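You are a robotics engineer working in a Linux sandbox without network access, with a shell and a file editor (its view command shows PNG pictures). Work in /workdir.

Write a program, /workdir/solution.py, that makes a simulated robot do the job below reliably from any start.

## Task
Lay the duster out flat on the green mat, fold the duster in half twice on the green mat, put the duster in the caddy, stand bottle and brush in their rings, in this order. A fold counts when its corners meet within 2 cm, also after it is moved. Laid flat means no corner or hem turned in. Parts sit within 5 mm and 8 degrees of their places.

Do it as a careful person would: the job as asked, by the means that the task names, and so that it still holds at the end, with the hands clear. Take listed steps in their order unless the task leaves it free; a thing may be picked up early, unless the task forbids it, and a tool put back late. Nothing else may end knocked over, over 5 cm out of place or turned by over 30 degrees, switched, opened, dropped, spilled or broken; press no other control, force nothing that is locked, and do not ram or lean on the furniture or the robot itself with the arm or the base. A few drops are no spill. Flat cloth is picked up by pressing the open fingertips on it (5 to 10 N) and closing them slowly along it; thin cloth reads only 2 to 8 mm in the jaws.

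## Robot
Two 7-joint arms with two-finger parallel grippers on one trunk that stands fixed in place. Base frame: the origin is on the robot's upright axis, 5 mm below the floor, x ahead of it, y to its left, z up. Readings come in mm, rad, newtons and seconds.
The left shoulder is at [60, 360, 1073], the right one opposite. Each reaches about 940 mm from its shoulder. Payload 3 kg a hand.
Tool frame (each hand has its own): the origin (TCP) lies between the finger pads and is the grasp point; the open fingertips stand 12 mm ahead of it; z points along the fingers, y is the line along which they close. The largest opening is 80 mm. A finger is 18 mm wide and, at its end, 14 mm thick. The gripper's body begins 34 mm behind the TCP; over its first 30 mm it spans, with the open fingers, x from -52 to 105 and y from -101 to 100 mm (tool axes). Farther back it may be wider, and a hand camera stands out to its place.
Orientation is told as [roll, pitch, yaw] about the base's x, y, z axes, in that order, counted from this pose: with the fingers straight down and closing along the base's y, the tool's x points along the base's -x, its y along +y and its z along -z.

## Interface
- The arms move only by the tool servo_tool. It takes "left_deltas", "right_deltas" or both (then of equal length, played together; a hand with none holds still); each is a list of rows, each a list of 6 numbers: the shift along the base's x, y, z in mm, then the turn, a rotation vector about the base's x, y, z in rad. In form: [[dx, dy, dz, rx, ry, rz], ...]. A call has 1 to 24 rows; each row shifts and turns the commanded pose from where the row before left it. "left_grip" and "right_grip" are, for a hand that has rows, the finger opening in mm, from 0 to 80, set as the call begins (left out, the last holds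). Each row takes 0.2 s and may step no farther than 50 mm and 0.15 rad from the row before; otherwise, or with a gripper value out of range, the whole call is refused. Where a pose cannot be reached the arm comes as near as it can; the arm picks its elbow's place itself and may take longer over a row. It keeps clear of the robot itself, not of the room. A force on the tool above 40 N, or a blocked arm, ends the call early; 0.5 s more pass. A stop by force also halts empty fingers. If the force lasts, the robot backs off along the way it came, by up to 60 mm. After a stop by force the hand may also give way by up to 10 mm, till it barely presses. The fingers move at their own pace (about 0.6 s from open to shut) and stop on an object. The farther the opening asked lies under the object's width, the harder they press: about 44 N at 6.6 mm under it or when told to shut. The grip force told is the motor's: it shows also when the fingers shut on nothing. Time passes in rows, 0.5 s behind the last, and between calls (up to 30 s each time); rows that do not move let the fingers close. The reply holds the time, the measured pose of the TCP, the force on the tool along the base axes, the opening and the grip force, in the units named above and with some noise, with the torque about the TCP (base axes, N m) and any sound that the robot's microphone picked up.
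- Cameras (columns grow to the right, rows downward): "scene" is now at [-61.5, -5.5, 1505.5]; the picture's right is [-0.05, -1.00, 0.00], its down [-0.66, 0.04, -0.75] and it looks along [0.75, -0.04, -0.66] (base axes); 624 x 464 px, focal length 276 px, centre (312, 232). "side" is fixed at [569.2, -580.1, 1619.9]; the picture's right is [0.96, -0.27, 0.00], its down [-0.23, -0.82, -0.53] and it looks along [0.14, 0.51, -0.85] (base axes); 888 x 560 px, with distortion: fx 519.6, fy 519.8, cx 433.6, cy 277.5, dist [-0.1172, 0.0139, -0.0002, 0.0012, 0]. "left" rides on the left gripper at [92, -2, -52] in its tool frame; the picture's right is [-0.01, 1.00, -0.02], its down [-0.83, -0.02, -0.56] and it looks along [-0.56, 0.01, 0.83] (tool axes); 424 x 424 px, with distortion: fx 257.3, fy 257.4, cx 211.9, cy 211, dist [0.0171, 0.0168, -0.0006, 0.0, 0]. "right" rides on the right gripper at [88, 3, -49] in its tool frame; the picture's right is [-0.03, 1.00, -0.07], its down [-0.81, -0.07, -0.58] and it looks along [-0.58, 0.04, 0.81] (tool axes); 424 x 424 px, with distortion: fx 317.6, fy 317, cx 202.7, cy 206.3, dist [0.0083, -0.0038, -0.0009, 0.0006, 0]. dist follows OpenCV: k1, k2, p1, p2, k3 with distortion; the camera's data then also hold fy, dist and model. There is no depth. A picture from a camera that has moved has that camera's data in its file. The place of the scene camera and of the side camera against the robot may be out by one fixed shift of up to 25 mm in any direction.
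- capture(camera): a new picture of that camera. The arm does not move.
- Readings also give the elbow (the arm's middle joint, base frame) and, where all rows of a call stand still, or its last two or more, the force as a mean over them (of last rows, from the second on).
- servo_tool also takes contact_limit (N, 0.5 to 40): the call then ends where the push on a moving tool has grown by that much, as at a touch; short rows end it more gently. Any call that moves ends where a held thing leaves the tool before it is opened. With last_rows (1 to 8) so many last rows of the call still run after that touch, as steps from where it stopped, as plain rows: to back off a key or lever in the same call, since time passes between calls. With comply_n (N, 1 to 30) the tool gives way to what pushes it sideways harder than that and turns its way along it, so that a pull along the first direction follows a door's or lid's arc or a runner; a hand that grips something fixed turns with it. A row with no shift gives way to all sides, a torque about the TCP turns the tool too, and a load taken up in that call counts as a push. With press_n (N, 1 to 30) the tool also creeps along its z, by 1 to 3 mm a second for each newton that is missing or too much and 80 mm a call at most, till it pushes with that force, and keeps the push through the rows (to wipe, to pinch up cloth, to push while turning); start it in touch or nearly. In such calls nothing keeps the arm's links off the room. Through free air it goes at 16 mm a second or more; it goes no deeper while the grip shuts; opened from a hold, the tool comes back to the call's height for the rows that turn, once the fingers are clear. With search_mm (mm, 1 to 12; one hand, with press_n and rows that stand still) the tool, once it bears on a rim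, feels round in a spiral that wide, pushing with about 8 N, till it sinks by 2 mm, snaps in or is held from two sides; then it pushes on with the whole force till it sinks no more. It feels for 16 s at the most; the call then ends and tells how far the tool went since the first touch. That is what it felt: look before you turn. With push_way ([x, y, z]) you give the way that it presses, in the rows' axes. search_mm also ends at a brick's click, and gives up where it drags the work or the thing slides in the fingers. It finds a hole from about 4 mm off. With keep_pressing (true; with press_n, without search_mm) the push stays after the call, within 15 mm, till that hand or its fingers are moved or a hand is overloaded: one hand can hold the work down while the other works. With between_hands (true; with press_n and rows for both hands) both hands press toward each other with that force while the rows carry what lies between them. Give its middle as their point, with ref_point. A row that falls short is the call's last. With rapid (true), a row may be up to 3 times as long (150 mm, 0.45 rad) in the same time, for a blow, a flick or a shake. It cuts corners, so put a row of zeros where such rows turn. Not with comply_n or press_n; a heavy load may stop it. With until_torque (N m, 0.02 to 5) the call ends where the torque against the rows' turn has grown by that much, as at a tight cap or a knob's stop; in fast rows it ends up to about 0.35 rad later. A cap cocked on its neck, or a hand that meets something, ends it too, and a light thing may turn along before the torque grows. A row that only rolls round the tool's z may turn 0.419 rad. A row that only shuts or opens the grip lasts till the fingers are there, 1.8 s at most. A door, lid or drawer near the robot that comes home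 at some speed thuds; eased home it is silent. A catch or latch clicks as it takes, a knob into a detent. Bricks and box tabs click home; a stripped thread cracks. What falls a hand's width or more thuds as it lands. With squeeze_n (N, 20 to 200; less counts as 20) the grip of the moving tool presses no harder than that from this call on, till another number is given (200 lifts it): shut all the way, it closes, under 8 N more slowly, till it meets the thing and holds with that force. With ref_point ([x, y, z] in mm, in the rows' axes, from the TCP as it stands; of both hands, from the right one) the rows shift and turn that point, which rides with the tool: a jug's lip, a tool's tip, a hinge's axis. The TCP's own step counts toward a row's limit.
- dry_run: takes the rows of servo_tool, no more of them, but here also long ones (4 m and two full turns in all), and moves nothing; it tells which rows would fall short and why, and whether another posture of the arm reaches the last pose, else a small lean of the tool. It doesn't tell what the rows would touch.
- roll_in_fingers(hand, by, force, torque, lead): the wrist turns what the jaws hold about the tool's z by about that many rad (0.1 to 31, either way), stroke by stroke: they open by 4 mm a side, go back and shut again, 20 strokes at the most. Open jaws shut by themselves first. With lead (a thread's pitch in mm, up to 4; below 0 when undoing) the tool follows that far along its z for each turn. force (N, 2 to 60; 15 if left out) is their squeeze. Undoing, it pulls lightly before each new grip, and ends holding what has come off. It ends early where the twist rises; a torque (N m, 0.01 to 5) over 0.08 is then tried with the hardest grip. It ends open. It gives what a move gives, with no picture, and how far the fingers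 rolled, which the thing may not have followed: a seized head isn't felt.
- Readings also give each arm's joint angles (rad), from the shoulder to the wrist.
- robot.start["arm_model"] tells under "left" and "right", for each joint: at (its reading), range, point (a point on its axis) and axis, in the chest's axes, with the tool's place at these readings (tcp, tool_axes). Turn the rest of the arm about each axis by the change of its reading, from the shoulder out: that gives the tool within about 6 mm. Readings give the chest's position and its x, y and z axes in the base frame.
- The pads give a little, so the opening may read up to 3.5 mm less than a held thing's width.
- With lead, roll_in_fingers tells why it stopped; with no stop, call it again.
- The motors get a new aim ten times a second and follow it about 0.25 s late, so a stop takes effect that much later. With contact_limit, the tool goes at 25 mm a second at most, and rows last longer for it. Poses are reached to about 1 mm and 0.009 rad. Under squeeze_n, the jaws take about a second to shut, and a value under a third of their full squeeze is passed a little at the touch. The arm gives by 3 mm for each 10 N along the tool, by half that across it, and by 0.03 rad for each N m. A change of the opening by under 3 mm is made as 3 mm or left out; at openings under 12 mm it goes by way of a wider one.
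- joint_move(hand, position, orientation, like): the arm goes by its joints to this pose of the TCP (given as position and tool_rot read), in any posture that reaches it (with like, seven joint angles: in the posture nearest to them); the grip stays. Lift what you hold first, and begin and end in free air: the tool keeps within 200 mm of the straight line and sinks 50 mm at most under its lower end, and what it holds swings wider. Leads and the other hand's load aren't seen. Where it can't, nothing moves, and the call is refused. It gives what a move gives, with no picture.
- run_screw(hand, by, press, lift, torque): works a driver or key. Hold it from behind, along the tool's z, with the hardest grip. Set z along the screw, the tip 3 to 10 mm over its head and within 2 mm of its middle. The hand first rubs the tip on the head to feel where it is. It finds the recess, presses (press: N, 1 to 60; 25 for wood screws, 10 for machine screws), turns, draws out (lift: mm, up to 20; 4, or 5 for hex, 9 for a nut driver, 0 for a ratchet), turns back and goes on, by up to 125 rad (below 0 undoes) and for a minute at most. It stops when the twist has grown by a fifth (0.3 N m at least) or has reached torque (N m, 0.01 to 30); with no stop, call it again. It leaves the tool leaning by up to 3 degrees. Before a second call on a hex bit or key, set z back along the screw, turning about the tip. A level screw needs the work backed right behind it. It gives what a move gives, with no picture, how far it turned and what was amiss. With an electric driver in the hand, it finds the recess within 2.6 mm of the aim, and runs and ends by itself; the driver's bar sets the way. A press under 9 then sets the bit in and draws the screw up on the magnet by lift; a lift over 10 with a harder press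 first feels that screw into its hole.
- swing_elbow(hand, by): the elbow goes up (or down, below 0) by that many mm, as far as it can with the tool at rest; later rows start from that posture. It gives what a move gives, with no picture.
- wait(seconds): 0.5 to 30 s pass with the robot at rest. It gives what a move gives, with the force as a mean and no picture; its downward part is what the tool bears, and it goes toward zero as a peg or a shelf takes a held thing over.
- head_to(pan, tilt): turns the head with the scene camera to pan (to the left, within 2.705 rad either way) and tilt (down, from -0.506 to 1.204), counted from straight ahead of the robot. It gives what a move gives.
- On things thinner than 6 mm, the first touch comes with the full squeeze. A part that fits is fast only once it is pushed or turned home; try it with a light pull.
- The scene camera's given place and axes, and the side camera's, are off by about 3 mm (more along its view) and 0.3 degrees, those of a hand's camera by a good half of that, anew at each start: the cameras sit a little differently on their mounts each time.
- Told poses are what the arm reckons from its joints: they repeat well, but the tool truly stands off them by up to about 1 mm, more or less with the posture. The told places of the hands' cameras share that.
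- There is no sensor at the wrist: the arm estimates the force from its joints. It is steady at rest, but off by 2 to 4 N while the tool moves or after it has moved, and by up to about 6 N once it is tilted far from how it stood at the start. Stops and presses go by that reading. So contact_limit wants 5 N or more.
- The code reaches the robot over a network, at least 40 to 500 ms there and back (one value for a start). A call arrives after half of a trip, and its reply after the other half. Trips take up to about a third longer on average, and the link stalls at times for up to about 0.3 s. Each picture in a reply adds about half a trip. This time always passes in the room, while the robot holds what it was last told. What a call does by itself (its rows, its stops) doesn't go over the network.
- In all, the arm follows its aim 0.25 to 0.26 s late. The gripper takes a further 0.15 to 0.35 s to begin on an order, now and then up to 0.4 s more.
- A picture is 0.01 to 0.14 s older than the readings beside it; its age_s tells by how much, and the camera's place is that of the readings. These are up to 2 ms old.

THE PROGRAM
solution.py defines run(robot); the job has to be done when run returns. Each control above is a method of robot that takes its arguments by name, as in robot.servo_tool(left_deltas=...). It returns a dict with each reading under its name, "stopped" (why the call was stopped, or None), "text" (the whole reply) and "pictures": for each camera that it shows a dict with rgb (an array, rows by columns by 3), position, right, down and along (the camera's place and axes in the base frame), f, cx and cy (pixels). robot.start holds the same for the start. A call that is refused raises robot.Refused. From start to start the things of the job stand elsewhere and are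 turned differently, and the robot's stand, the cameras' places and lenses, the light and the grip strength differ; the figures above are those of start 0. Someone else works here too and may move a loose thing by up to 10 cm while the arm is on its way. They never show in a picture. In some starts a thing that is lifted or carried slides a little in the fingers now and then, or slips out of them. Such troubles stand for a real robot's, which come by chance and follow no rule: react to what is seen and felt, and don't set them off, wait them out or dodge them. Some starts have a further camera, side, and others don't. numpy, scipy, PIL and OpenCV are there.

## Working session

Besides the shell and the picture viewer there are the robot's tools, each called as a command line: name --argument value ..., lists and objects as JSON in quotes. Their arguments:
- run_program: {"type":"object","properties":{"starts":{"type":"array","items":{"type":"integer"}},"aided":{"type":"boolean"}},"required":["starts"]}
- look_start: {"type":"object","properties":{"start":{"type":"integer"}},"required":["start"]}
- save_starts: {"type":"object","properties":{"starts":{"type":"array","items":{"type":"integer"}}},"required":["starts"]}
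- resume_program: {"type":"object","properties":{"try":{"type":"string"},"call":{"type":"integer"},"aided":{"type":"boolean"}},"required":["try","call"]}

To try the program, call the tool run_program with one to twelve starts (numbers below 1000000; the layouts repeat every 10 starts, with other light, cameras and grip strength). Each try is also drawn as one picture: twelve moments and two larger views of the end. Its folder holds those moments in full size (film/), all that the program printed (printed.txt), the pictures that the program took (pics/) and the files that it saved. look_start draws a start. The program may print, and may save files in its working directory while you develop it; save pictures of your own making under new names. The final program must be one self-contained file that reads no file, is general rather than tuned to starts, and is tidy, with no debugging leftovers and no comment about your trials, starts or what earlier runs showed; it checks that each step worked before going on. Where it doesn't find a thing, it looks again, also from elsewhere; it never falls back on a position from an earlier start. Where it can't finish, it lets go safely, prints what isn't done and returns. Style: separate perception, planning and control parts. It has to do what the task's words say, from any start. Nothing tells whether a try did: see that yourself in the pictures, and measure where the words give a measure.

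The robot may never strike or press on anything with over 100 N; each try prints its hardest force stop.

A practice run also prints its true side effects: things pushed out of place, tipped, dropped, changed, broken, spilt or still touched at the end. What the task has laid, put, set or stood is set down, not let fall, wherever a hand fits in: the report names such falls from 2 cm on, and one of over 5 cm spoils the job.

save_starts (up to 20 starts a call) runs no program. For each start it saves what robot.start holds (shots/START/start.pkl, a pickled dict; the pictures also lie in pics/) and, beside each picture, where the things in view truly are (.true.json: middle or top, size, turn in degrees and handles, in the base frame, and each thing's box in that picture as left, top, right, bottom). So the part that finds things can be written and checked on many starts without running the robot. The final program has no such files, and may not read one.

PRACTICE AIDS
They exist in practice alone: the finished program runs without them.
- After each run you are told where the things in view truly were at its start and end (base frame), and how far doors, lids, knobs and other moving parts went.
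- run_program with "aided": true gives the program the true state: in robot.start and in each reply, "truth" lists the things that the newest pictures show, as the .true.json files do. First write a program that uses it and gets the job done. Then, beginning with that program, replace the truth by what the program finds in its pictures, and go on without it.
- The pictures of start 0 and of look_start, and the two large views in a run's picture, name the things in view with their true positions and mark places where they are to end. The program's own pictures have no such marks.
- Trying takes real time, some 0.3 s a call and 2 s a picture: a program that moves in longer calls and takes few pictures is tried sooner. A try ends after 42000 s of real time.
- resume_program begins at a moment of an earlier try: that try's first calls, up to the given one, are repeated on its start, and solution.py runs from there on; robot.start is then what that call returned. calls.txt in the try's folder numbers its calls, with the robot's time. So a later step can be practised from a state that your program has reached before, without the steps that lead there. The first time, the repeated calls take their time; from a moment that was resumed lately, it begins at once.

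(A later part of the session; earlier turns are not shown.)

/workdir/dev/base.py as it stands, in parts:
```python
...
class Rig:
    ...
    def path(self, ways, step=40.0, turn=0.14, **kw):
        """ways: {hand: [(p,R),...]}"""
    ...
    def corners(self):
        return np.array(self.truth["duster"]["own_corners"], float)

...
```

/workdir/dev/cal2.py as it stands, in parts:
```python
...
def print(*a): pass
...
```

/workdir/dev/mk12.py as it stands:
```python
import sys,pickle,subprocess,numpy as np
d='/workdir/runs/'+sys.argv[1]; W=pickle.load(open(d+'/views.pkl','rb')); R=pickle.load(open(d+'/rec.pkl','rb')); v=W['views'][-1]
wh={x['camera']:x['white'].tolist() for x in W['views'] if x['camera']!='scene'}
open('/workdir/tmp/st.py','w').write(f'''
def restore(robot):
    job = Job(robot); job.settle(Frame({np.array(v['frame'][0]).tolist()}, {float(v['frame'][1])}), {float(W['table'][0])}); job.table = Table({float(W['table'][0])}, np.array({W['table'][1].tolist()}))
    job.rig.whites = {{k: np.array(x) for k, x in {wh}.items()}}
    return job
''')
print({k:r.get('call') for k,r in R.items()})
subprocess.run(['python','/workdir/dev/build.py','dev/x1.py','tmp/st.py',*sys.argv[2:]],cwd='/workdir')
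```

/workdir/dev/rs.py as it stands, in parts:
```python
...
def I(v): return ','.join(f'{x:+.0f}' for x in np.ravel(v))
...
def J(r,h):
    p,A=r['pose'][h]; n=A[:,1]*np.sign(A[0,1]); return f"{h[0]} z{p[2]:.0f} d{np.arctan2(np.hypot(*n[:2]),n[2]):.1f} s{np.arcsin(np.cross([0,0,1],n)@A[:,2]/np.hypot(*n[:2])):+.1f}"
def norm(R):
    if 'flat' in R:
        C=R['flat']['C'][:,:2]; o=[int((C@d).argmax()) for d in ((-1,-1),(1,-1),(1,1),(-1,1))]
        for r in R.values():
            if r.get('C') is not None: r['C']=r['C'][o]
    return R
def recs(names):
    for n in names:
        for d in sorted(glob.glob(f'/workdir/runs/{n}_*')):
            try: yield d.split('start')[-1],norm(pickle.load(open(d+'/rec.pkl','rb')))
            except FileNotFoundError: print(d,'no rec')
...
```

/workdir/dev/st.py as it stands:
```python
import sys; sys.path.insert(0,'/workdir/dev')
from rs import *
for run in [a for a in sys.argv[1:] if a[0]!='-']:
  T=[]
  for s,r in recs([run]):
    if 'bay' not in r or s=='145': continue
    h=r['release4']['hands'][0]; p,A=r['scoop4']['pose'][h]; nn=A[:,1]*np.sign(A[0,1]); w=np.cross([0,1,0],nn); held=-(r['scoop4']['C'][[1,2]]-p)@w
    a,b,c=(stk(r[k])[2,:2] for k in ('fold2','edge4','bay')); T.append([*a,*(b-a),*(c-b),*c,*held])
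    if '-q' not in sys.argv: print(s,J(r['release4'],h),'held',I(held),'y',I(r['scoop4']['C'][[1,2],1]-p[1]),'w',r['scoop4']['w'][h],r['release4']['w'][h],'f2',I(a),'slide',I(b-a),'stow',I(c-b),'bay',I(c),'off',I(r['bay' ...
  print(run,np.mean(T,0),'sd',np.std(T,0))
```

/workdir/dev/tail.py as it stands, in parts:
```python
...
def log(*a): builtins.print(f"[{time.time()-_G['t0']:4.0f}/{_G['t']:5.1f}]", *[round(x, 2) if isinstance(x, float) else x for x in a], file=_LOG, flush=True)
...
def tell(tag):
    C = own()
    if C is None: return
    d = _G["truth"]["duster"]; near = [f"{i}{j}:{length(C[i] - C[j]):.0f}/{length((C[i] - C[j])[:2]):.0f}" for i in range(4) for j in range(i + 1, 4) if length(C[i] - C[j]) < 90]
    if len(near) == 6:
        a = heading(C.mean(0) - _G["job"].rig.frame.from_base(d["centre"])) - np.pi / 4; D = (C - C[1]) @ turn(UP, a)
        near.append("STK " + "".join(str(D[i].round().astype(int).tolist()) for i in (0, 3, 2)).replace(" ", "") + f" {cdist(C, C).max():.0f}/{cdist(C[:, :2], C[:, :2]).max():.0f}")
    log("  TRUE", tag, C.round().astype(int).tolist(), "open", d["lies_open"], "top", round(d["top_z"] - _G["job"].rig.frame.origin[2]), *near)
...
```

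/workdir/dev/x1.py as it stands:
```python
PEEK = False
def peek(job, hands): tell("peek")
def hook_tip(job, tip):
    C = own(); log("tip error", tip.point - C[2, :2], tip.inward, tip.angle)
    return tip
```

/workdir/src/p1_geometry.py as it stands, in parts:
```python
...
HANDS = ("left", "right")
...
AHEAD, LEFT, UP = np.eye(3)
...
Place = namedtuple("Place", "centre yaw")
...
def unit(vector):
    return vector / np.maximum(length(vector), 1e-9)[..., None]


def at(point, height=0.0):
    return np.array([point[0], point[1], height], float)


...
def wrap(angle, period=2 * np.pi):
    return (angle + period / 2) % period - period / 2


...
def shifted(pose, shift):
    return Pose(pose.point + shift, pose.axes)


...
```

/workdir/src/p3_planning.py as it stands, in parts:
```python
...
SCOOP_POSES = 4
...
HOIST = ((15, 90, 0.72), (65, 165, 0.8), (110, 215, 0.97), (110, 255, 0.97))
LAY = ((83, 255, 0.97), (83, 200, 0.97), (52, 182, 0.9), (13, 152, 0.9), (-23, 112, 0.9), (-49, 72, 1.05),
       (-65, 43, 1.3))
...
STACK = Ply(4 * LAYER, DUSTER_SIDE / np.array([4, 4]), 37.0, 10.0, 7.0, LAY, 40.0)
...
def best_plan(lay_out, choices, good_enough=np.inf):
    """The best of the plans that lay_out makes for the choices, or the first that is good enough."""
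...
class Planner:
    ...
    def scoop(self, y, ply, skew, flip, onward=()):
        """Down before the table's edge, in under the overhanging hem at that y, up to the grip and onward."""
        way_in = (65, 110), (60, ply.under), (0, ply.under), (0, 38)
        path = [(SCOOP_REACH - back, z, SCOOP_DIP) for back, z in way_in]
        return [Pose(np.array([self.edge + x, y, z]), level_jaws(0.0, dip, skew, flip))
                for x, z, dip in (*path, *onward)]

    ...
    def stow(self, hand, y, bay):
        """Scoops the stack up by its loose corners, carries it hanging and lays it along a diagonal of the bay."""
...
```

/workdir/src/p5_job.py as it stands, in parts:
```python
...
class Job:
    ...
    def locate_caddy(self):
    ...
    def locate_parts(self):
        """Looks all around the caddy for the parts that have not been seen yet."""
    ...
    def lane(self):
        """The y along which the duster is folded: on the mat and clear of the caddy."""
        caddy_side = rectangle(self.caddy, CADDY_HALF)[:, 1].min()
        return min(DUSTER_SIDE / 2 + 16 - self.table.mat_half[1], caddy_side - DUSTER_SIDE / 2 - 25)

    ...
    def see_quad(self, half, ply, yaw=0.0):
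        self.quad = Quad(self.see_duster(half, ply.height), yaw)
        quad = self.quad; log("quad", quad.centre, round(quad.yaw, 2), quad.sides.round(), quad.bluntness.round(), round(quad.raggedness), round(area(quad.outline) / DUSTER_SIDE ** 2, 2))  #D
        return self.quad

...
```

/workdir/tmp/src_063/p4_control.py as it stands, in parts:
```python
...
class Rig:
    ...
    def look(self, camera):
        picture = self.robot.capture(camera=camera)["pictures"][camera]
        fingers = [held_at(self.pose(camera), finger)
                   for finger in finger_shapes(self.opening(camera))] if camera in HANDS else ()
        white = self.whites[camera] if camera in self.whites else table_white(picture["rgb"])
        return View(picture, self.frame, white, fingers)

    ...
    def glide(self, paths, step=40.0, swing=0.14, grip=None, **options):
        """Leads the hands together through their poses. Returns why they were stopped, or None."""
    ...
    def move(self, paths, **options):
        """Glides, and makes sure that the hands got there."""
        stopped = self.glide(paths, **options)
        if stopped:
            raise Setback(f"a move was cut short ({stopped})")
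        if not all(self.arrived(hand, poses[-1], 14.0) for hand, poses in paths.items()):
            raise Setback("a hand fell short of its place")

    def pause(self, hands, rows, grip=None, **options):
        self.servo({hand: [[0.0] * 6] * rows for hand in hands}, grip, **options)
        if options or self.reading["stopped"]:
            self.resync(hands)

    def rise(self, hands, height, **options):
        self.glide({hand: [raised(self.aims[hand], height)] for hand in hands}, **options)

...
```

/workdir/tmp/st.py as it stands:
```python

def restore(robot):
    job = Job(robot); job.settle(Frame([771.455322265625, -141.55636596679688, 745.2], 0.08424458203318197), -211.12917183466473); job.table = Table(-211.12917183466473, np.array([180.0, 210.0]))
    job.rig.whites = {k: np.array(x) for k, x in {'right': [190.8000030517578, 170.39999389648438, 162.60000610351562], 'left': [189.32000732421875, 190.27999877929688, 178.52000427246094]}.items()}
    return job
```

run_program --starts '[226,222,207,230,231,233,234,235,238,239]' --aided true

```text
start 226: the program ran to its end; ended at 398 s after 176 calls; force stops 0; side effects: none; picture: runs/069_start226/film.png
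truly, at the start (base frame, mm): duster middle [766.0, -407.0, 751.0], its own corners [[746.0, -419.0, 734.0], [843.0, -494.0, 734.0], [769.0, -278.0, 735.0], [605.0, -402.0, 736.0]], 34% lying open; green mat top [775.0, -153.0, 731.0], turned -90.0 degrees; caddy top [710.0, 172.0, 735.0], turned -90.0 degrees; caddy middle [750.0, 172.0, 751.0], turned -90.0 degrees; shelf cleaner bottle middle [845.0, 347.0, 802.0], turned -115.0 degrees; round shelf brush middle [703.0, 339.0, 779.0], turned -67.0 degrees
truly, at the end (base frame, mm): duster middle [710.0, 174.0, 748.0], its own corners [[630.0, 107.0, 743.0], [635.0, 103.0, 738.0], [636.0, 102.0, 755.0], [626.0, 102.0, 751.0]], 25% lying open; green mat top [775.0, -153.0, 731.0], turned -90.0 degrees; caddy top [710.0, 172.0, 735.0], turned -90.0 degrees; caddy middle [750.0, 172.0, 751.0], turned -90.0 degrees; shelf cleaner bottle middle [845.0, 347.0, 802.0], turned -115.0 degrees; round shelf brush middle [703.0, 339.0, 779.0], turned -67.0 degrees

start 222: the program ran to its end; ended at 397 s after 184 calls; force stops 0; side effects: none; picture: runs/069_start222/film.png
truly, at the start (base frame, mm): duster middle [795.0, -375.0, 764.0], its own corners [[777.0, -391.0, 747.0], [872.0, -480.0, 748.0], [825.0, -267.0, 749.0], [646.0, -338.0, 750.0]], 34% lying open; green mat top [766.0, -156.0, 745.0], turned -94.0 degrees; caddy top [714.0, 167.0, 749.0], turned -95.0 degrees; caddy middle [754.0, 163.0, 765.0], turned -95.0 degrees; shelf cleaner bottle middle [860.0, 314.0, 816.0], turned -81.0 degrees; round shelf brush middle [728.0, 339.0, 793.0], turned -88.0 degrees
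truly, at the end (base frame, mm): duster middle [712.0, 168.0, 762.0], its own corners [[623.0, 107.0, 760.0], [635.0, 96.0, 752.0], [635.0, 107.0, 771.0], [628.0, 107.0, 766.0]], 25% lying open; green mat top [766.0, -156.0, 745.0], turned -94.0 degrees; caddy top [714.0, 167.0, 749.0], turned -95.0 degrees; caddy middle [754.0, 163.0, 765.0], turned -95.0 degrees; shelf cleaner bottle middle [860.0, 314.0, 816.0], turned -81.0 degrees; round shelf brush middle [728.0, 339.0, 793.0], turned -88.0 degrees; shelf light switch middle [598.0, -751.0, 1148.0], turned to 7.0 degrees (shut -7.0, open 7.0); ceiling light switch middle [625.0, -753.0, 1148.0], turned to 7.0 degrees (shut -7.0, open 7.0)
truly, parts that move: shelf light switch turns from -7 (shut) to 7 (open) degrees: 7 at the start, 7 to 7 on the way, 7 at the end; ceiling light switch turns from -7 (shut) to 7 (open) degrees: 7 at the start, 7 to 7 on the way, 7 at the end

start 207: the program ran to its end; ended at 424 s after 184 calls; force stops 0; side effects: none; picture: runs/069_start207/film.png
truly, at the start (base frame, mm): duster middle [817.0, -388.0, 759.0], its own corners [[807.0, -412.0, 742.0], [927.0, -447.0, 742.0], [790.0, -278.0, 744.0], [664.0, -430.0, 744.0]], 35% lying open; green mat top [762.0, -110.0, 740.0], turned -84.0 degrees; caddy top [655.0, 175.0, 743.0], turned -81.0 degrees; caddy middle [694.0, 181.0, 759.0], turned -81.0 degrees; shelf cleaner bottle middle [783.0, 353.0, 810.0], turned -99.0 degrees; round shelf brush middle [634.0, 378.0, 787.0], turned -112.0 degrees
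truly, at the end (base frame, mm): duster middle [654.0, 176.0, 757.0], its own corners [[584.0, 94.0, 753.0], [593.0, 90.0, 746.0], [599.0, 96.0, 765.0], [594.0, 94.0, 760.0]], 24% lying open; green mat top [762.0, -110.0, 740.0], turned -84.0 degrees; caddy top [655.0, 175.0, 743.0], turned -81.0 degrees; caddy middle [694.0, 181.0, 759.0], turned -81.0 degrees; shelf cleaner bottle middle [783.0, 353.0, 810.0], turned -99.0 degrees; round shelf brush middle [634.0, 378.0, 787.0], turned -112.0 degrees; shelf light switch middle [700.0, -725.0, 1142.0], turned to 7.0 degrees (shut -7.0, open 7.0)
truly, parts that move: shelf light switch turns from -7 (shut) to 7 (open) degrees: 7 at the start, 7 to 7 on the way, 7 at the end; ceiling light switch turns from -7 (shut) to 7 (open) degrees: 7 at the start, 7 to 7 on the way, 7 at the end

start 230: the program ran to its end; ended at 392 s after 165 calls; force stops 0; side effects: none; picture: runs/069_start230/film.png
truly, at the start (base frame, mm): duster middle [757.0, -393.0, 763.0], its own corners [[747.0, -414.0, 747.0], [868.0, -434.0, 748.0], [732.0, -291.0, 749.0], [609.0, -460.0, 749.0]], 36% lying open; green mat top [772.0, -140.0, 745.0], turned -85.0 degrees; caddy top [666.0, 158.0, 749.0], turned -84.0 degrees; caddy middle [706.0, 162.0, 765.0], turned -84.0 degrees; shelf cleaner bottle middle [794.0, 369.0, 816.0], turned -98.0 degrees; round shelf brush middle [667.0, 312.0, 793.0], turned -75.0 degrees
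truly, at the end (base frame, mm): duster middle [666.0, 156.0, 763.0], its own corners [[594.0, 71.0, 763.0], [601.0, 71.0, 752.0], [602.0, 81.0, 772.0], [597.0, 84.0, 768.0]], 24% lying open; green mat top [772.0, -140.0, 745.0], turned -85.0 degrees; caddy top [666.0, 158.0, 749.0], turned -84.0 degrees; caddy middle [706.0, 162.0, 765.0], turned -84.0 degrees; shelf cleaner bottle middle [794.0, 369.0, 816.0], turned -98.0 degrees; round shelf brush middle [667.0, 312.0, 793.0], turned -75.0 degrees

start 231: the program ran to its end; ended at 392 s after 179 calls; force stops 0; side effects: none; picture: runs/069_start231/film.png
truly, at the start (base frame, mm): duster middle [824.0, -272.0, 763.0], its own corners [[815.0, -294.0, 745.0], [937.0, -311.0, 745.0], [765.0, -173.0, 747.0], [689.0, -323.0, 748.0]], 32% lying open; green mat top [754.0, 8.0, 742.0], turned -80.0 degrees; caddy top [721.0, 304.0, 746.0], turned -60.0 degrees; caddy middle [755.0, 324.0, 762.0], turned -60.0 degrees; shelf cleaner bottle middle [732.0, 488.0, 813.0], turned -61.0 degrees; round shelf brush middle [619.0, 444.0, 790.0], turned -88.0 degrees
truly, at the end (base frame, mm): duster middle [720.0, 308.0, 759.0], its own corners [[691.0, 202.0, 757.0], [695.0, 206.0, 749.0], [696.0, 211.0, 768.0], [693.0, 207.0, 764.0]], 25% lying open; green mat top [754.0, 8.0, 742.0], turned -80.0 degrees; caddy top [721.0, 304.0, 746.0], turned -60.0 degrees; caddy middle [755.0, 324.0, 762.0], turned -60.0 degrees; shelf cleaner bottle middle [732.0, 488.0, 813.0], turned -61.0 degrees; round shelf brush middle [619.0, 444.0, 790.0], turned -88.0 degrees; shelf light switch middle [741.0, -610.0, 1145.0], turned to 7.0 degrees (shut -7.0, open 7.0); ceiling light switch middle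 [768.0, -605.0, 1145.0], turned to 7.0 degrees (shut -7.0, open 7.0)
truly, parts that move: shelf light switch turns from -7 (shut) to 7 (open) degrees: 7 at the start, 7 to 7 on the way, 7 at the end; ceiling light switch turns from -7 (shut) to 7 (open) degrees: 7 at the start, 7 to 7 on the way, 7 at the end

start 233: the program ran to its end; ended at 449 s after 184 calls; force stops 0; side effects: none; picture: runs/069_start233/film.png
truly, at the start (base frame, mm): duster middle [597.0, -685.0, 766.0], its own corners [[579.0, -695.0, 751.0], [664.0, -781.0, 749.0], [639.0, -544.0, 752.0], [443.0, -654.0, 751.0]], 34% lying open; green mat top [666.0, -400.0, 747.0], turned -98.0 degrees; caddy top [678.0, -126.0, 751.0], turned -76.0 degrees; caddy middle [716.0, -116.0, 767.0], turned -76.0 degrees; shelf cleaner bottle middle [786.0, 93.0, 818.0], turned -71.0 degrees; round shelf brush middle [681.0, 102.0, 795.0], turned -79.0 degrees
truly, at the end (base frame, mm): duster middle [677.0, -124.0, 765.0], its own corners [[606.0, -205.0, 761.0], [611.0, -208.0, 754.0], [624.0, -205.0, 771.0], [612.0, -203.0, 768.0]], 24% lying open; green mat top [666.0, -400.0, 747.0], turned -98.0 degrees; caddy top [678.0, -126.0, 751.0], turned -76.0 degrees; caddy middle [716.0, -116.0, 767.0], turned -76.0 degrees; shelf cleaner bottle middle [786.0, 93.0, 818.0], turned -71.0 degrees; round shelf brush middle [681.0, 102.0, 795.0], turned -79.0 degrees

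start 234: the program ran to its end; ended at 441 s after 200 calls; force stops 0; side effects: none; picture: runs/069_start234/film.png
truly, at the start (base frame, mm): duster middle [687.0, -403.0, 756.0], its own corners [[671.0, -418.0, 742.0], [751.0, -511.0, 742.0], [724.0, -240.0, 744.0], [542.0, -360.0, 743.0]], 42% lying open; green mat top [748.0, -194.0, 739.0], turned -96.0 degrees; caddy top [718.0, 86.0, 743.0], turned -72.0 degrees; caddy middle [756.0, 99.0, 759.0], turned -72.0 degrees; shelf cleaner bottle middle [854.0, 301.0, 810.0], turned -112.0 degrees; round shelf brush middle [746.0, 310.0, 787.0], turned -135.0 degrees
truly, at the end (base frame, mm): duster middle [719.0, 85.0, 756.0], its own corners [[665.0, 0.0, 750.0], [673.0, -2.0, 746.0], [673.0, -9.0, 762.0], [660.0, -12.0, 758.0]], 26% lying open; green mat top [748.0, -194.0, 739.0], turned -96.0 degrees; caddy top [718.0, 86.0, 743.0], turned -72.0 degrees; caddy middle [756.0, 99.0, 759.0], turned -72.0 degrees; shelf cleaner bottle middle [854.0, 301.0, 810.0], turned -112.0 degrees; round shelf brush middle [746.0, 310.0, 787.0], turned -135.0 degrees; shelf light switch middle [558.0, -782.0, 1142.0], turned to 7.0 degrees (shut -7.0, open 7.0); ceiling light switch middle [584.0, -785.0, 1142.0], turned to 7.0 degrees (shut -7.0, open 7.0)
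truly, parts that move: shelf light switch turns from -7 (shut) to 7 (open) degrees: 7 at the start, 7 to 7 on the way, 7 at the end; ceiling light switch turns from -7 (shut) to 7 (open) degrees: 7 at the start, 7 to 7 on the way, 7 at the end

start 235: the program ran to its end; ended at 631 s after 253 calls; force stops 0; side effects: none; picture: runs/069_start235/film.png
truly, at the start (base frame, mm): duster middle [831.0, -393.0, 756.0], its own corners [[811.0, -406.0, 739.0], [896.0, -488.0, 739.0], [844.0, -273.0, 741.0], [685.0, -360.0, 741.0]], 33% lying open; green mat top [770.0, -208.0, 736.0], turned -89.0 degrees; caddy top [757.0, 81.0, 740.0], turned -79.0 degrees; caddy middle [796.0, 88.0, 756.0], turned -79.0 degrees; shelf cleaner bottle middle [813.0, 277.0, 807.0], turned -110.0 degrees; round shelf brush middle [689.0, 265.0, 784.0], turned -75.0 degrees
truly, at the end (base frame, mm): duster middle [756.0, 86.0, 754.0], its own corners [[687.0, 5.0, 749.0], [688.0, 1.0, 743.0], [706.0, 6.0, 761.0], [697.0, 1.0, 758.0]], 23% lying open; green mat top [770.0, -208.0, 736.0], turned -89.0 degrees; caddy top [757.0, 81.0, 740.0], turned -79.0 degrees; caddy middle [796.0, 88.0, 756.0], turned -79.0 degrees; shelf cleaner bottle middle [813.0, 277.0, 807.0], turned -110.0 degrees; round shelf brush middle [689.0, 265.0, 784.0], turned -75.0 degrees
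truly, parts that move: ceiling light switch turns from -7 (shut) to 7 (open) degrees: 7 at the start, 7 to 7 on the way, 7 at the end

start 238: the program ran to its end; ended at 349 s after 164 calls; force stops 0; side effects: none; picture: runs/069_start238/film.png
truly, at the start (base frame, mm): duster middle [813.0, -329.0, 762.0], its own corners [[803.0, -354.0, 745.0], [920.0, -368.0, 745.0], [783.0, -220.0, 746.0], [662.0, -387.0, 747.0]], 35% lying open; green mat top [752.0, -72.0, 742.0], turned -85.0 degrees; caddy top [723.0, 235.0, 746.0], turned -83.0 degrees; caddy middle [763.0, 240.0, 762.0], turned -83.0 degrees; shelf cleaner bottle middle [771.0, 434.0, 813.0], turned -61.0 degrees; round shelf brush middle [642.0, 387.0, 790.0], turned -78.0 degrees
truly, at the end (base frame, mm): duster middle [733.0, 242.0, 760.0], its own corners [[659.0, 161.0, 758.0], [666.0, 162.0, 749.0], [674.0, 157.0, 768.0], [663.0, 159.0, 764.0]], 25% lying open; green mat top [752.0, -72.0, 742.0], turned -85.0 degrees; caddy top [723.0, 235.0, 746.0], turned -83.0 degrees; caddy middle [763.0, 240.0, 762.0], turned -83.0 degrees; shelf cleaner bottle middle [771.0, 434.0, 813.0], turned -61.0 degrees; round shelf brush middle [642.0, 387.0, 790.0], turned -78.0 degrees; shelf light switch middle [682.0, -686.0, 1145.0], turned to 7.0 degrees (shut -7.0, open 7.0); ceiling light switch middle [709.0, -684.0, 1145.0], turned to 7.0 degrees (shut -7.0, open 7.0)
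truly, parts that move: shelf light switch turns from -7 (shut) to 7 (open) degrees: 7 at the start, 7 to 7 on the way, 7 at the end; ceiling light switch turns from -7 (shut) to 7 (open) degrees: 7 at the start, 7 to 7 on the way, 7 at the end

start 239: the program ran to its end; ended at 414 s after 176 calls; force stops 0; side effects: none; picture: runs/069_start239/film.png
truly, at the start (base frame, mm): duster middle [689.0, -484.0, 767.0], its own corners [[679.0, -503.0, 752.0], [801.0, -534.0, 752.0], [644.0, -389.0, 752.0], [541.0, -527.0, 754.0]], 34% lying open; green mat top [719.0, -251.0, 749.0], turned -100.0 degrees; caddy top [740.0, 66.0, 753.0], turned -107.0 degrees; caddy middle [778.0, 54.0, 769.0], turned -107.0 degrees; shelf cleaner bottle middle [866.0, 223.0, 820.0], turned -104.0 degrees; round shelf brush middle [769.0, 231.0, 797.0], turned -86.0 degrees
truly, at the end (base frame, mm): duster middle [743.0, 65.0, 766.0], its own corners [[646.0, 19.0, 764.0], [651.0, 11.0, 756.0], [654.0, 19.0, 776.0], [648.0, 21.0, 771.0]], 25% lying open; green mat top [719.0, -251.0, 749.0], turned -100.0 degrees; caddy top [740.0, 66.0, 753.0], turned -107.0 degrees; caddy middle [778.0, 54.0, 769.0], turned -107.0 degrees; shelf cleaner bottle middle [866.0, 223.0, 820.0], turned -104.0 degrees; round shelf brush middle [769.0, 231.0, 797.0], turned -86.0 degrees; shelf light switch middle [492.0, -826.0, 1152.0], turned to 7.0 degrees (shut -7.0, open 7.0)
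truly, parts that move: shelf light switch turns from -7 (shut) to 7 (open) degrees: 7 at the start, 7 to 7 on the way, 7 at the end; ceiling light switch turns from -7 (shut) to 7 (open) degrees: 7 at the start, 7 to 7 on the way, 7 at the end
```

```bash
cd /workdir && python dev/dec.py 069; grep -h "no grid\|SETBACK\|STOP" runs/069*/log.txt | cut -c1-160
```

```text
207 r z28 d1.9 s-0.2 held +9,+29 err +3 miss -1,+4 drag +3,+0 t-x +22 gap +3,-11,+8
207 l z27 d1.7 s+0.0 held +11,+24 err +3 miss +2,-4 drag +0,+0 t-x +27 gap +1,-6,+8
222 r z28 d1.9 s-0.2 held +4,+24 err +5 miss -0,+4 drag +3,+0 t-x +16 gap -1,-5,+14
222 l z28 d1.5 s+0.0 held +10,+22 err +5 miss +2,-6 drag +1,-1 t-x +29 gap +3,-8,+11
226 r z28 d1.9 s-0.2 held +4,+26 err +6 miss +10,+6 drag +2,+0 t-x +9 gap -2,-5,+10
226 l z28 d1.5 s-0.0 held +9,+23 err +4 miss +4,-2 drag +3,+0 t-x +31 gap +1,-6,+11
230 r z28 d1.9 s-0.2 held +7,+32 err +7 miss +5,+10 drag +6,-1 t-x +18 gap +2,-8,+19
230 l z28 d1.5 s+0.0 held +11,+20 err +4 miss -2,+0 drag +0,+0 t-x +29 gap -1,-12,+10
231 r z29 d1.9 s-0.2 held +5,+27 err +4 miss +8,+7 drag +3,+0 t-x +22 gap +6,-6,+10
231 l z28 d1.9 s-0.0 held +13,+25 err +4 miss +1,-0 drag +0,+0 t-x +24 gap +4,-6,+8
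233 r z30 d1.9 s+0.2 held +4,+28 err +4 miss +2,+2 drag +3,+0 t-x +20 gap +0,-10,+7
233 l z36 d1.3 s-0.2 held +8,+26 err +0 miss -2,-6 drag -1,+0 t-x +37 gap -4,-5,+6
234 r z28 d1.9 s-0.2 held +3,+24 err +6 miss +3,+16 drag +4,+0 t-x +17 gap -1,-7,+16
234 l z28 d1.5 s+0.0 held +12,+24 err +5 miss +2,+5 drag +1,+0 t-x +30 gap +1,-4,+9
235 r z28 d1.9 s+0.4 held +7,+24 err +5 miss +5,-6 drag +5,+0 t-x +20 gap +2,-6,+7
235 l z37 d1.3 s-0.0 held +6,+25 err +6 miss +6,-11 drag -1,+0 t-x +34 gap +2,-7,+8
238 r z27 d1.9 s-0.2 held +2,+27 err +10 miss +14,+17 drag +2,+1 t-x +8 gap +1,-5,+21
238 l z28 d1.7 s+0.0 held +9,+28 err +8 miss +7,+6 drag +3,-1 t-x +24 gap +4,-4,+11
239 r z28 d1.9 s-0.2 held +6,+30 err +5 miss +2,+8 drag +5,+2 t-x +21 gap -0,-4,+13
239 l z37 d1.3 s+0.0 held +10,+23 err +5 miss -4,-4 drag +0,+0 t-x +35 gap -1,-4,+5
mean +8,+25,+5,+3,+2,+2,+0,+24,+1,-7,+11
sd [3.  2.8 2.  4.2 7.3 2.  0.7 7.8 2.3 2.3 4.1]
207 z42 d1.9 s-0.2 held +15,+46 err -6,+0 miss -4,-4 drag +0,+0 t-x +22,+55 | +9,+3 +6,+3 +5,-0 =10/20
222 z42 d1.9 s-0.2 held +15,+50 err -3,+3 miss -1,-2 drag +0,+1 t-x +20,+56 | +7,+1 +8,+6 +6,+4 =9/19
226 z42 d1.9 s-0.2 held +9,+50 err -3,+5 miss -1,-7 drag +1,+0 t-x +21,+54 | +5,-2 +11,+6 +5,+6 =13/20
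230 z42 d1.9 s-0.2 held +25,+43 err -3,+1 miss -16,+12 drag +1,+1 t-x +36,+50 | +7,+3 +9,-5 +7,-7 =10/22
231 z42 d1.7 s-0.2 held +15,+50 err -4,-1 miss -4,-5 drag +0,+1 t-x +27,+55 | +7,+5 +6,+5 +5,+1 =8/20
233 z42 d1.9 s-0.2 held +8,+51 err -5,+2 miss -5,+0 drag +3,+0 t-x +24,+57 | +8,-1 +8,-1 +0,+9 =13/17
234 z42 d1.9 s-0.2 held +15,+50 err -1,+3 miss -1,-13 drag +1,+1 t-x +25,+58 | +7,-1 +17,+7 +10,+9 =19/22
235 z42 d1.9 s-0.2 held +12,+47 err -3,+0 miss -10,-2 drag +2,+0 t-x +24,+56 | +6,+1 +3,+3 -1,+1 =7/19
238 z42 d1.7 s-0.2 held +15,+49 err -3,+1 miss -6,-10 drag +4,+2 t-x +29,+56 | +6,+3 +6,+5 +0,+4 =8/20
239 z41 d1.9 s-0.2 held +16,+45 err -3,+6 miss -6,-2 drag +1,+0 t-x +26,+49 | +5,+1 +8,+1 +7,+2 =8/20
mean +14,+48,-3,+2,-5,-3,+1,+1,+25,+55,+7,+1,+8,+3,+4,+3
sd [4.3 2.6 1.4 2.2 4.4 6.5 1.  0.5 4.4 2.8 1.3 2.  3.6 3.5 3.3 4.6]
207 edge +2,+0,+2,+2,-3,+4 stow -3,-9,-9,-8,-9,-9 | bay +8,-5 -2,-4 -7,-5 =15/21 off -1,+1 +0.01
222 edge +1,+1,+3,+1,-1,+4 stow +6,-11,-2,-17,-4,-20 | bay +13,-9 +8,-10 +1,-11 =16/22 off -2,+1 -0.04
226 edge -1,-0,-1,+2,-4,+5 stow +2,-2,-1,-7,-2,-10 | bay +5,-4 +9,+1 -1,+1 =10/17 off +0,+2 -0.03
230 edge +2,+2,+1,+3,-2,+8 stow -3,-6,-6,-12,-8,-11 | bay +7,-1 +3,-13 -2,-10 =14/22 off -0,-2 -0.01
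231 edge +2,+2,+2,+3,-2,+6 stow -3,-5,-6,-10,-6,-10 | bay +5,+1 +1,-2 -3,-4 =10/20 off +1,+4 -0.01
233 edge +1,+2,+0,+3,-4,+4 stow -4,-5,-10,-7,-10,-15 | bay +5,-4 -2,-5 -13,-1 =18/22 off -0,+2 -0.15
234 edge +1,+1,+1,+3,-2,+4 stow -1,-4,-3,-4,-6,-7 | bay +7,-4 +15,+6 +2,+7 =16/20 off +1,-1 -0.03
235 edge +0,+2,+1,+5,-2,+7 stow -6,-7,-13,-6,-15,-10 | bay +0,-4 -9,+1 -19,-2 =19/26 off -0,+5 -0.04
238 edge -0,+3,-1,+4,-3,+5 stow +1,-5,-2,-6,-5,-4 | bay +7,+0 +3,+3 -7,+6 =16/21 off +11,+6 -0.01
239 edge +3,+1,+2,+3,+1,+5 stow -0,-8,-4,-13,-8,-16 | bay +7,-6 +6,-9 -0,-9 =10/22 off +3,-0 -0.02
mean -0,-5,-5,-6,-9,-6,+7,-4,+3,-3,-5,-3
sd [3.1 2.7 3.8 4.2 3.7 4.7 3.1 3.1 6.4 5.9 6.3 5.8]
[  47/ 55.2] no grid 236 [1.  2.4] [8.1 2.5]
```

```bash
cd /workdir && for r in 042 044 047 049 050 051 052 053 056 057 062 069; do f=$(ls runs/${r}_*/solution.py | head -1); echo $r $(grep -h -A1 "^HOIST\|^LAY =" $f | tr -d ' \n' | cut -c1-220) $(grep -h "^STACK =" $f | cut -c50-); done; cat > tmp/s1.py <<'E'
import sys; sys.path[:0]=['/workdir/dev']
from rs import *
for s,r in recs(sys.argv[1:]):
    if 'bay' not in r: continue
    h=r['release4']['hands'][0]; B=r.get('unpatted',r['bay']); E=r['edge4']; S4=r['scoop4']; L=r['release4']
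    def diag(q,d): d=d[:2]/np.hypot(*d[:2]); return (q['C'][[0,3,2],:2]-q['C'][1,:2])@np.array([[d[0],-d[1]],[d[1],d[0]]])
    e=diag(E,E['C'].mean(0)-E['centre']); b=diag(B,B['C'].mean(0)-B['centre'])
    def held(q):
        p,A=q['pose'][h]; n=A[:,1]*np.sign(A[2,1]); l=np.cross([0,0,1],n); l/=np.linalg.norm(l); w=np.cross(n,l); return (q['C'][[1,0,3,2]]-p)@np.c_[w,-l]
    n=L['pose'][h][1][:,1]; n=n*np.sign(n[2])
    print(s,J(L,h),'y%+.1f'%np.arctan2(n[1],n[0]),'w%.0f/%.0f'%(S4['w'][h],L['w'][h]),'err',I(E['err'][0]),'in',I(held(S4)[:,0]),'lat',I(held(S4)[:,1]),'rel',I(held(L)[:,0]),'| e',I(e[2]),'d along',I((b-e)[:,0]),'across',I((b-e)[:,1]),'off',I(B['off']) if 'off' in B else I(r['bay']['off']))
E
python tmp/s1.py 057 062 069
```

```text
042 HOIST=((15,90,0.72),(65,165,0.8),(110,215,0.97),(110,255,0.97))LAY=((83,255,0.97),(83,200,0.97),(52,182,0.9),(13,152,0.9),(-23,112,0.9),(-49,72,1.05),(-65,43,1.3)) )
044 HOIST=((15,90,0.72),(65,165,0.8),(110,215,0.97),(110,255,0.97))LAY=((83,255,0.97),(83,200,0.97),(52,182,0.9),(13,152,0.9),(-23,112,0.9),(-49,72,1.05),(-65,43,1.3)) )
047 HOIST=((15,90,0.72),(65,165,0.8),(110,215,0.97),(110,255,0.97))LAY=((83,255,0.97),(83,200,0.97),(52,182,0.9),(13,152,0.9),(-23,112,0.9),(-49,72,1.05),(-65,43,1.3)) )
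049 HOIST=((15,90,0.72),(65,165,0.8),(110,215,0.97),(110,255,0.97))LAY=((83,255,0.97),(83,200,0.97),(52,182,0.9),(13,152,0.9),(-23,112,0.9),(-49,72,1.05),(-65,43,1.3)) )
050 HOIST=((28,90,0.97),(70,165,0.97),(110,215,0.97),(110,255,0.97))LAY=((83,255,0.97),(83,200,0.97),(52,182,0.9),(13,152,0.9),(-23,112,0.9),(-49,72,1.05),(-65,43,1.3)) .1), 7.0, LAY, 40.0)
051 HOIST=((28,90,0.97),(70,165,0.97),(110,215,0.97),(110,255,0.97))LAY=((83,255,0.97),(83,200,0.97),(52,182,0.9),(13,152,0.9),(-23,112,0.9),(-49,72,1.05),(-65,43,1.3)) .1), 7.0, LAY, 40.0)
052 HOIST=((15,90,0.72),(65,165,0.8),(110,215,0.97),(110,255,0.97))LAY=((83,255,0.97),(83,200,0.97),(52,182,0.9),(13,152,0.9),(-23,112,0.9),(-49,72,1.05),(-65,43,1.3)) )
053 HOIST=((15,90,0.72),(65,165,0.8),(110,215,0.97),(110,255,0.97))LAY=((83,255,0.97),(83,200,0.97),(52,182,0.9),(13,152,0.9),(-23,112,0.9),(-49,72,1.05),(-65,43,1.3)) 4]), 38.0, 10.0, 7.0, LAY, 40.0)
056 HOIST=((15,90,0.72),(65,165,0.8),(110,215,0.97),(110,255,0.97))LAY=((83,255,0.97),(83,200,0.97),(52,182,0.9),(13,152,0.9),(-23,112,0.9),(-49,72,1.05),(-65,43,1.3)) 4]), 38.0, 10.0, 7.0, LAY, 40.0)
057 HOIST=((15,90,0.72),(65,165,0.8),(110,215,0.97),(110,255,0.97))LAY=((83,255,0.97),(83,200,0.97),(52,182,0.9),(13,152,0.9),(-23,112,0.9),(-49,72,1.05),(-65,43,1.3)) 4]), 38.0, 10.0, 7.0, LAY, 40.0)
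062 HOIST=((15,90,0.72),(65,165,0.8),(110,215,0.97),(110,255,0.97))LAY=((83,255,0.97),(83,200,0.97),(52,182,0.9),(13,152,0.9),(-23,112,0.9),(-49,72,1.05),(-65,43,1.3)) 4]), 38.0, 10.0, 7.0, LAY, 40.0)
069 HOIST=((15,90,0.72),(65,165,0.8),(110,215,0.97),(110,255,0.97))LAY=((83,255,0.97),(83,200,0.97),(52,182,0.9),(13,152,0.9),(-23,112,0.9),(-49,72,1.05),(-65,43,1.3)) 4]), 37.0, 10.0, 7.0, LAY, 40.0)
180 l z43 d1.3 s-0.0 y+0.8 w10/10 err -2 in +10,+20,+22,+20 lat -1,-4,+0,+2 rel +10,+22,+22,+20 | e +5,+5 d along -8,-13,-15 across +1,+0,-5 off -1,+3
181 l z44 d1.3 s-0.0 y+1.1 w10/10 err -0 in +13,+19,+25,+25 lat -7,-7,-5,+3 rel +12,+19,+24,+24 | e +6,+8 d along -10,-10,-15 across -6,-5,-3 off -5,-1
182 l z42 d1.3 s-0.0 y+0.8 w10/10 err -2 in +13,+19,+30,+31 lat -8,-11,-4,-1 rel +13,+19,+30,+31 | e +8,+8 d along -7,-6,-9 across -4,-3,-1 off -3,-1
183 r z44 d1.3 s+0.2 y+1.2 w9/9 err -0 in +7,+12,+31,+30 lat -2,-11,-5,+9 rel +8,+12,+30,+29 | e +11,+10 d along -3,-8,-10 across -3,-3,-5 off +0,+1
184 l z43 d1.3 s-0.0 y+1.2 w10/10 err -2 in +13,+22,+31,+32 lat -4,-11,-6,+0 rel +12,+22,+30,+32 | e +12,+5 d along -4,-8,-13 across -3,-2,-1 off -8,-1
185 l z43 d1.3 s-0.0 y+1.0 w10/10 err -3 in +14,+23,+29,+30 lat +1,-7,-4,+4 rel +16,+22,+27,+29 | e +6,+2 d along -6,-11,-11 across -2,-1,-2 off -6,-3
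186 l z43 d1.3 s-0.0 y+0.8 w9/9 err -0 in +5,+13,+30,+31 lat +3,-3,-5,+1 rel +6,+14,+29,+30 | e +12,-2 d along -4,-10,-10 across -6,-6,-4 off +2,+3
187 l z43 d1.3 s-0.0 y+0.8 w11/11 err +1 in +13,+23,+23,+28 lat +1,-6,-6,+5 rel +15,+25,+22,+28 | e +3,+2 d along -6,-11,-10 across -6,-9,-8 off -5,-2
189 l z43 d1.3 s-0.0 y+0.7 w9/9 err +0 in +7,+9,+26,+24 lat -9,-11,-8,-1 rel +8,+9,+25,+23 | e +8,+12 d along -9,-11,-16 across -5,-3,-6 off -1,+5
188 l z42 d1.3 s-0.0 y+0.8 w10/10 err -1 in +12,+23,+27,+29 lat -9,-11,-10,-0 rel +13,+24,+29,+30 | e +10,+9 d along -6,-9,-11 across -4,+1,-0 off -4,+5
190 l z43 d1.3 s-0.0 y+0.8 w10/10 err +0 in +7,+23,+24,+28 lat +3,-10,+6,+6 rel +8,+23,+21,+28 | e +7,+3 d along -5,-11,-10 across -8,-12,-7 off -1,-6
191 l z42 d1.3 s+0.0 y+1.1 w10/9 err +0 in +3,+19,+22,+21 lat +1,-4,-1,+5 rel +3,+17,+20,+20 | e +10,+4 d along -5,-10,-11 across -3,-1,-3 off -0,+4
192 l z43 d1.3 s-0.0 y+0.8 w9/9 err +1 in +6,+13,+24,+19 lat -2,-6,+4,+1 rel +6,+12,+24,+19 | e +7,+8 d along -5,-9,-14 across -5,-4,-8 off +3,-7
193 r z43 d1.3 s+0.2 y+1.2 w9/9 err -1 in -1,+11,+19,+21 lat -2,-8,-2,+2 rel -1,+11,+20,+21 | e +13,+4 d along -4,-8,-12 across -0,-0,+1 off +5,+5
194 l z42 d1.3 s+0.0 y+1.2 w9/9 err -1 in +1,+22,+30,+27 lat -4,-6,+1,-3 rel +2,+22,+30,+27 | e +15,+1 d along -0,-6,-8 across -7,-6,-5 off +2,-2
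195 l z42 d1.3 s+0.0 y+1.0 w10/10 err -1 in +7,+20,+27,+27 lat -9,-11,-8,-4 rel +6,+20,+26,+26 | e +12,+7 d along -2,-7,-8 across -5,-3,-4 off -1,+3
196 l z44 d1.3 s-0.0 y+0.8 w9/9 err -1 in +4,+18,+32,+31 lat -2,-3,-4,-2 rel +5,+17,+32,+31 | e +15,+0 d along -4,-10,-8 across -6,-5,-4 off +1,-1
197 l z42 d1.3 s-0.0 y+0.8 w8/8 err -1 in +0,+19,+28,+29 lat -1,-4,-0,+4 rel +1,+20,+28,+30 | e +15,+5 d along -2,-6,-7 across -3,-1,-4 off +0,+1
199 l z43 d1.3 s+0.0 y+0.7 w10/10 err -1 in +7,+14,+21,+21 lat -4,-4,-0,+3 rel +8,+15,+20,+20 | e +10,+9 d along -10,-17,-18 across -4,-4,-7 off +1,+4
207 l z42 d1.3 s-0.0 y+0.8 w10/9 err +3 in +7,+18,+21,+18 lat +4,-1,+2,+5 rel +8,+20,+19,+18 | e +4,+1 d along -8,-13,-13 across -4,+1,-0 off -1,+1
222 l z43 d1.3 s-0.0 y+0.8 w10/10 err -0 in +6,+15,+22,+23 lat -4,-9,-6,+1 rel +6,+15,+22,+22 | e +10,+3 d along -4,-13,-17 across -12,-11,-11 off -2,+1
226 l z44 d1.3 s+0.0 y+0.8 w9/9 err -2 in +6,+11,+27,+24 lat -1,-6,-1,+6 rel +6,+12,+26,+24 | e +8,+7 d along -0,-6,-8 across -2,-4,-6 off +0,+2
230 l z43 d1.3 s+0.0 y+0.8 w10/10 err +0 in +15,+23,+21,+26 lat +4,+1,-1,+4 rel +16,+25,+21,+26 | e +5,-3 d along -6,-13,-13 across -2,-4,-2 off -0,-2
231 l z43 d1.3 s+0.0 y+1.1 w9/8 err +0 in +6,+17,+20,+21 lat +1,+0,+2,+4 rel +7,+20,+19,+21 | e +7,+3 d along -6,-12,-12 across -2,-3,-3 off +1,+4
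233 r z44 d1.3 s+0.2 y+1.2 w10/9 err -2 in +9,+18,+19,+19 lat -10,-18,-17,-4 rel +10,+17,+18,+19 | e +7,+12 d along -7,-12,-17 across -1,+2,-3 off -0,+2
234 l z43 d1.3 s+0.0 y+1.2 w9/9 err -1 in +1,+10,+32,+31 lat +1,-6,-5,+5 rel +3,+10,+30,+30 | e +16,+4 d along -4,-5,-10 across -3,-1,-1 off +1,-1
235 l z44 d1.3 s-0.2 y+1.0 w10/10 err -0 in +11,+17,+22,+18 lat -5,-9,-3,+0 rel +11,+16,+21,+17 | e +3,+8 d along -10,-13,-18 across -1,+4,+4 off -0,+5
238 l z42 d1.3 s-0.0 y+0.8 w10/10 err +1 in +12,+23,+27,+29 lat -5,-9,-7,+2 rel +12,+23,+27,+29 | e +5,+9 d along -3,-6,-6 across -4,-3,+1 off +11,+6
239 l z41 d1.3 s-0.0 y+0.7 w10/10 err +1 in +9,+18,+22,+23 lat +2,-2,-2,+2 rel +9,+19,+22,+24 | e +10,-0 d along -6,-12,-17 across -6,-6,-6 off +3,-0
```

```bash
cd /workdir && cat > tmp/s2.py <<'E'
import sys; sys.path[:0]=['/workdir/dev']
from rs import *
D=[]
for run in sys.argv[1:]:
  for s,r in recs([run]):
    if 'bay' not in r or 'scoop4' not in r: continue
    h=r['release4']['hands'][0]; B=r.get('unpatted',r['bay']); E=r['edge4']; S4=r['scoop4']; L=r['release4']
    def diag(q): d=(q['C'].mean(0)-q['centre']); d=d[:2]/np.hypot(*d[:2]); return (q['C'][[0,3,2],:2]-q['C'][1,:2])@np.array([[d[0],-d[1]],[d[1],d[0]]])
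    e=diag(E); b=diag(B); f=diag(r['fold2'])
    if np.abs(e).max()>26 or np.abs(b).max()>30: continue
    def held(q):
        p,A=q['pose'][h]; n=A[:,1]*np.sign(A[2,1]); l=np.cross([0,0,1],n); l/=np.linalg.norm(l); w=np.cross(n,l); return (q['C'][[1,0,3,2]]-p)@np.c_[w,-l]
    n=L['pose'][h][1][:,1]; n=n*np.sign(n[2]); H=held(S4)
    D.append(dict(run=int(run),f=f[2,0],e=e[2,0],ec=e[2,1],b=b[2,0],bc=b[2,1],deep=H[:,0].mean(),top=H[3,0],bot=H[0,0],lat=H[:,1].mean(),yaw=np.arctan2(n[1],n[0]),w=S4['w'][h],z=L['pose'][h][0][2],err=E['err'][0],eyaw=E['yaw'],hz=E['C'][2,2]-E['C'][1,2],bz=B['C'][2,2]-B['C'][1,2],ox=r['bay']['off'][0],oy=r['bay']['off'][1],dx=E['C'][:,0].mean()-S4['pose'][h][0][0],dy=E['centre'][1]-S4['pose'][h][0][1]))
globals().update({k:np.array([d[k] for d in D]) for k in D[0]}); print(len(D))
for u in np.unique(run): m=run==u; print(u,m.sum(),np.array([(b-e)[m].mean(),(b-e)[m].std(),(bc-ec)[m].mean(),(bc-ec)[m].std(),deep[m].mean(),(e-f)[m].mean()]))
def fit(y,expr):
    X=np.c_[np.ones(len(y)),eval('np.c_['+expr+']')]; c=np.linalg.lstsq(X,y,rcond=None)[0]; H=np.diag(X@np.linalg.pinv(X)); r=(X@c-y)/(1-H)
    print(f'  {expr:18s}',c.round(2).tolist(),'loo sd %.2f max %.1f'%(r.std(),np.abs(r).max()))
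for y,base in ((b,'e'),(bc,'ec')):
    fit(y,base)
    for k in D[0]:
        if k not in('run','b','bc',base): fit(y,base+','+k)
E
python tmp/s2.py 042 044 047 049 052 053 056 057 062 069;  python tmp/s2.py 050 051 | head -4
```

```text
98
42 10 [-12.6   4.2  -2.5   3.3  18.8   3.1]
44 10 [-12.6   3.5  -3.6   3.7  17.8   2.7]
47 10 [-12.1   4.5  -1.2   2.   20.1   1.8]
49 10 [-13.4   4.1  -1.    3.7  19.7   3.1]
52 9 [-12.6   2.4  -0.4   4.5  18.8   1.8]
53 10 [-9.5  3.2 -1.7  3.5 18.8  2. ]
56 10 [-14.3   3.6   2.1   5.3  19.2   2.3]
57 9 [-12.3   2.6  -3.8   2.3  20.9   2.1]
62 10 [-10.8   3.1  -4.    2.7  18.4   1.5]
69 10 [-12.9   3.9  -2.8   4.   17.9   2.1]
  e                  [-13.78, 1.23] loo sd 3.73 max 9.9
  e,f                [-12.78, 0.76, 0.49] loo sd 3.65 max 9.9
  e,ec               [-13.28, 1.2, -0.06] loo sd 3.74 max 9.8
  e,deep             [-15.55, 1.22, 0.1] loo sd 3.75 max 9.8
  e,top              [-19.56, 1.0, 0.3] loo sd 3.52 max 8.6
  e,bot              [-11.1, 1.12, -0.22] loo sd 3.63 max 9.3
  e,lat              [-13.75, 1.24, 0.04] loo sd 3.76 max 10.0
  e,yaw              [-12.13, 1.21, -1.74] loo sd 3.73 max 10.0
  e,w                [10.19, 1.16, -2.48] loo sd 3.49 max 9.7
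  e,z                [16.67, 1.24, -0.71] loo sd 3.74 max 9.7
  e,err              [-13.78, 1.24, 0.18] loo sd 3.76 max 9.7
  e,eyaw             [-13.9, 1.24, 5.71] loo sd 3.77 max 10.5
  e,hz               [-6.54, 1.15, -0.3] loo sd 3.59 max 9.4
  e,bz               [-8.92, 1.21, -0.26] loo sd 3.73 max 10.0
  e,ox               [-13.77, 1.23, 0.0] loo sd 3.78 max 9.9
  e,oy               [-13.93, 1.24, 0.06] loo sd 3.77 max 10.1
  e,dx               [2.1, 1.22, 0.43] loo sd 3.56 max 9.7
  e,dy               [-13.69, 1.23, -0.02] loo sd 3.77 max 9.9
  ec                 [-1.81, 0.99] loo sd 4.14 max 12.4
  ec,f               [-1.88, 0.99, 0.01] loo sd 4.17 max 12.4
  ec,e               [-1.68, 0.98, -0.02] loo sd 4.17 max 12.4
  ec,deep            [-0.47, 0.99, -0.07] loo sd 4.17 max 12.3
  ec,top             [-0.6, 0.98, -0.05] loo sd 4.17 max 12.3
  ec,bot             [-1.79, 0.99, -0.0] loo sd 4.18 max 12.6
  ec,lat             [-1.82, 1.02, 0.1] loo sd 4.15 max 12.1
  ec,yaw             [-1.82, 0.99, 0.02] loo sd 4.22 max 12.4
  ec,w               [6.79, 0.99, -0.91] loo sd 4.16 max 11.8
  ec,z               [-11.35, 0.99, 0.22] loo sd 4.18 max 12.3
  ec,err             [-1.81, 0.99, -0.0] loo sd 4.22 max 13.5
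  ec,eyaw            [-2.89, 0.96, 65.1] loo sd 4.05 max 12.1
  ec,hz              [-0.59, 0.99, -0.06] loo sd 4.17 max 12.3
  ec,bz              [1.55, 0.98, -0.18] loo sd 4.17 max 12.3
  ec,ox              [-2.01, 0.98, -0.14] loo sd 4.17 max 12.1
  ec,oy              [-1.99, 0.9, 0.37] loo sd 3.94 max 12.8
  ec,dx              [2.33, 0.99, 0.11] loo sd 4.17 max 12.2
  ec,dy              [-1.99, 0.94, 0.12] loo sd 4.15 max 12.9
19
50 10 [-6.4  5.7  0.8  4.4 21.9  2.4]
51 9 [-7.1  5.1 -5.3  6.1 21.9  2. ]
  e                  [-10.56, 1.62] loo sd 5.61 max 9.2
```

```bash
cd /workdir && cat > dev/x13.py <<'E'
def _run(robot):
    global STACK, HOIST
    self = restore(robot); rig = self.rig; self.locate_caddy(); self.locate_parts()
    V = VARIANT; STACK = STACK._replace(path=V.get("lay", LAY), release=V.get("release", 40.)); HOIST = V.get("hoist", HOIST)
    self.duster = np.array([self.table.edge + 76, self.lane()])
    y = self.see_quad(168, STACK, 0.75 * np.pi).corners[1, 1]
    bay = Place(self.caddy.bay, wrap(self.caddy.yaw, np.pi / 2))
    plan = best_plan(lambda hand: self.planner.stow(hand, y, bay), HANDS)
    hand, over = plan.hand, SCOOP_POSES + len(HOIST); log(V, hand, plan.poses[-1].point[2])
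    self.scoop([plan], STACK)
    rig.move({hand: plan.poses[SCOOP_POSES:over + 1]}, step=20, swing=0.1)
    k = len(plan.poses) - V.get("loose", 0)
    rig.move({hand: plan.poses[over:k]}, step=11); rig.look(hand); tell("held")
    if plan.poses[k:]:
        rig.pause([hand], 2, grip=V["gap"]); rig.look(hand); tell("loose")
        rig.move({hand: plan.poses[k:]}, step=11); rig.look(hand); tell("low")
    rig.pause([hand], 3, grip=STACK.release); rig.look(hand); tell("open")
    if V.get("out"):
        back = unit(at((plan.poses[-1].point - plan.poses[over].point)[:2])); rig.glide({hand: [shifted(plan.poses[-1], back * V["out"][0] + UP * V["out"][1])]}, step=8); rig.look(hand); tell("out")
    rig.rise([hand], 80, step=12); rig.look(hand); tell("up")
E
cat > dev/v13.sh <<'E'
cd /workdir; echo "VARIANT = $2" > tmp/var.py; python dev/mk12.py $1 tmp/var.py dev/x13.py | grep -o "'edge4': [0-9]*"
E
cat > dev/l13.sh <<'E'
cd /workdir; grep -v "caddy\|quad\|v[0-9] .*open 0.5" $(ls -d runs/* | tail -1)/log.txt | sed 's/\[\[.*\]\] open//; s/01:.*STK/STK/; s/^\[[^]]*\]//' | cut -c1-200
E
sh dev/v13.sh 069_start235 "dict()"
```

```text
'edge4': 227
```

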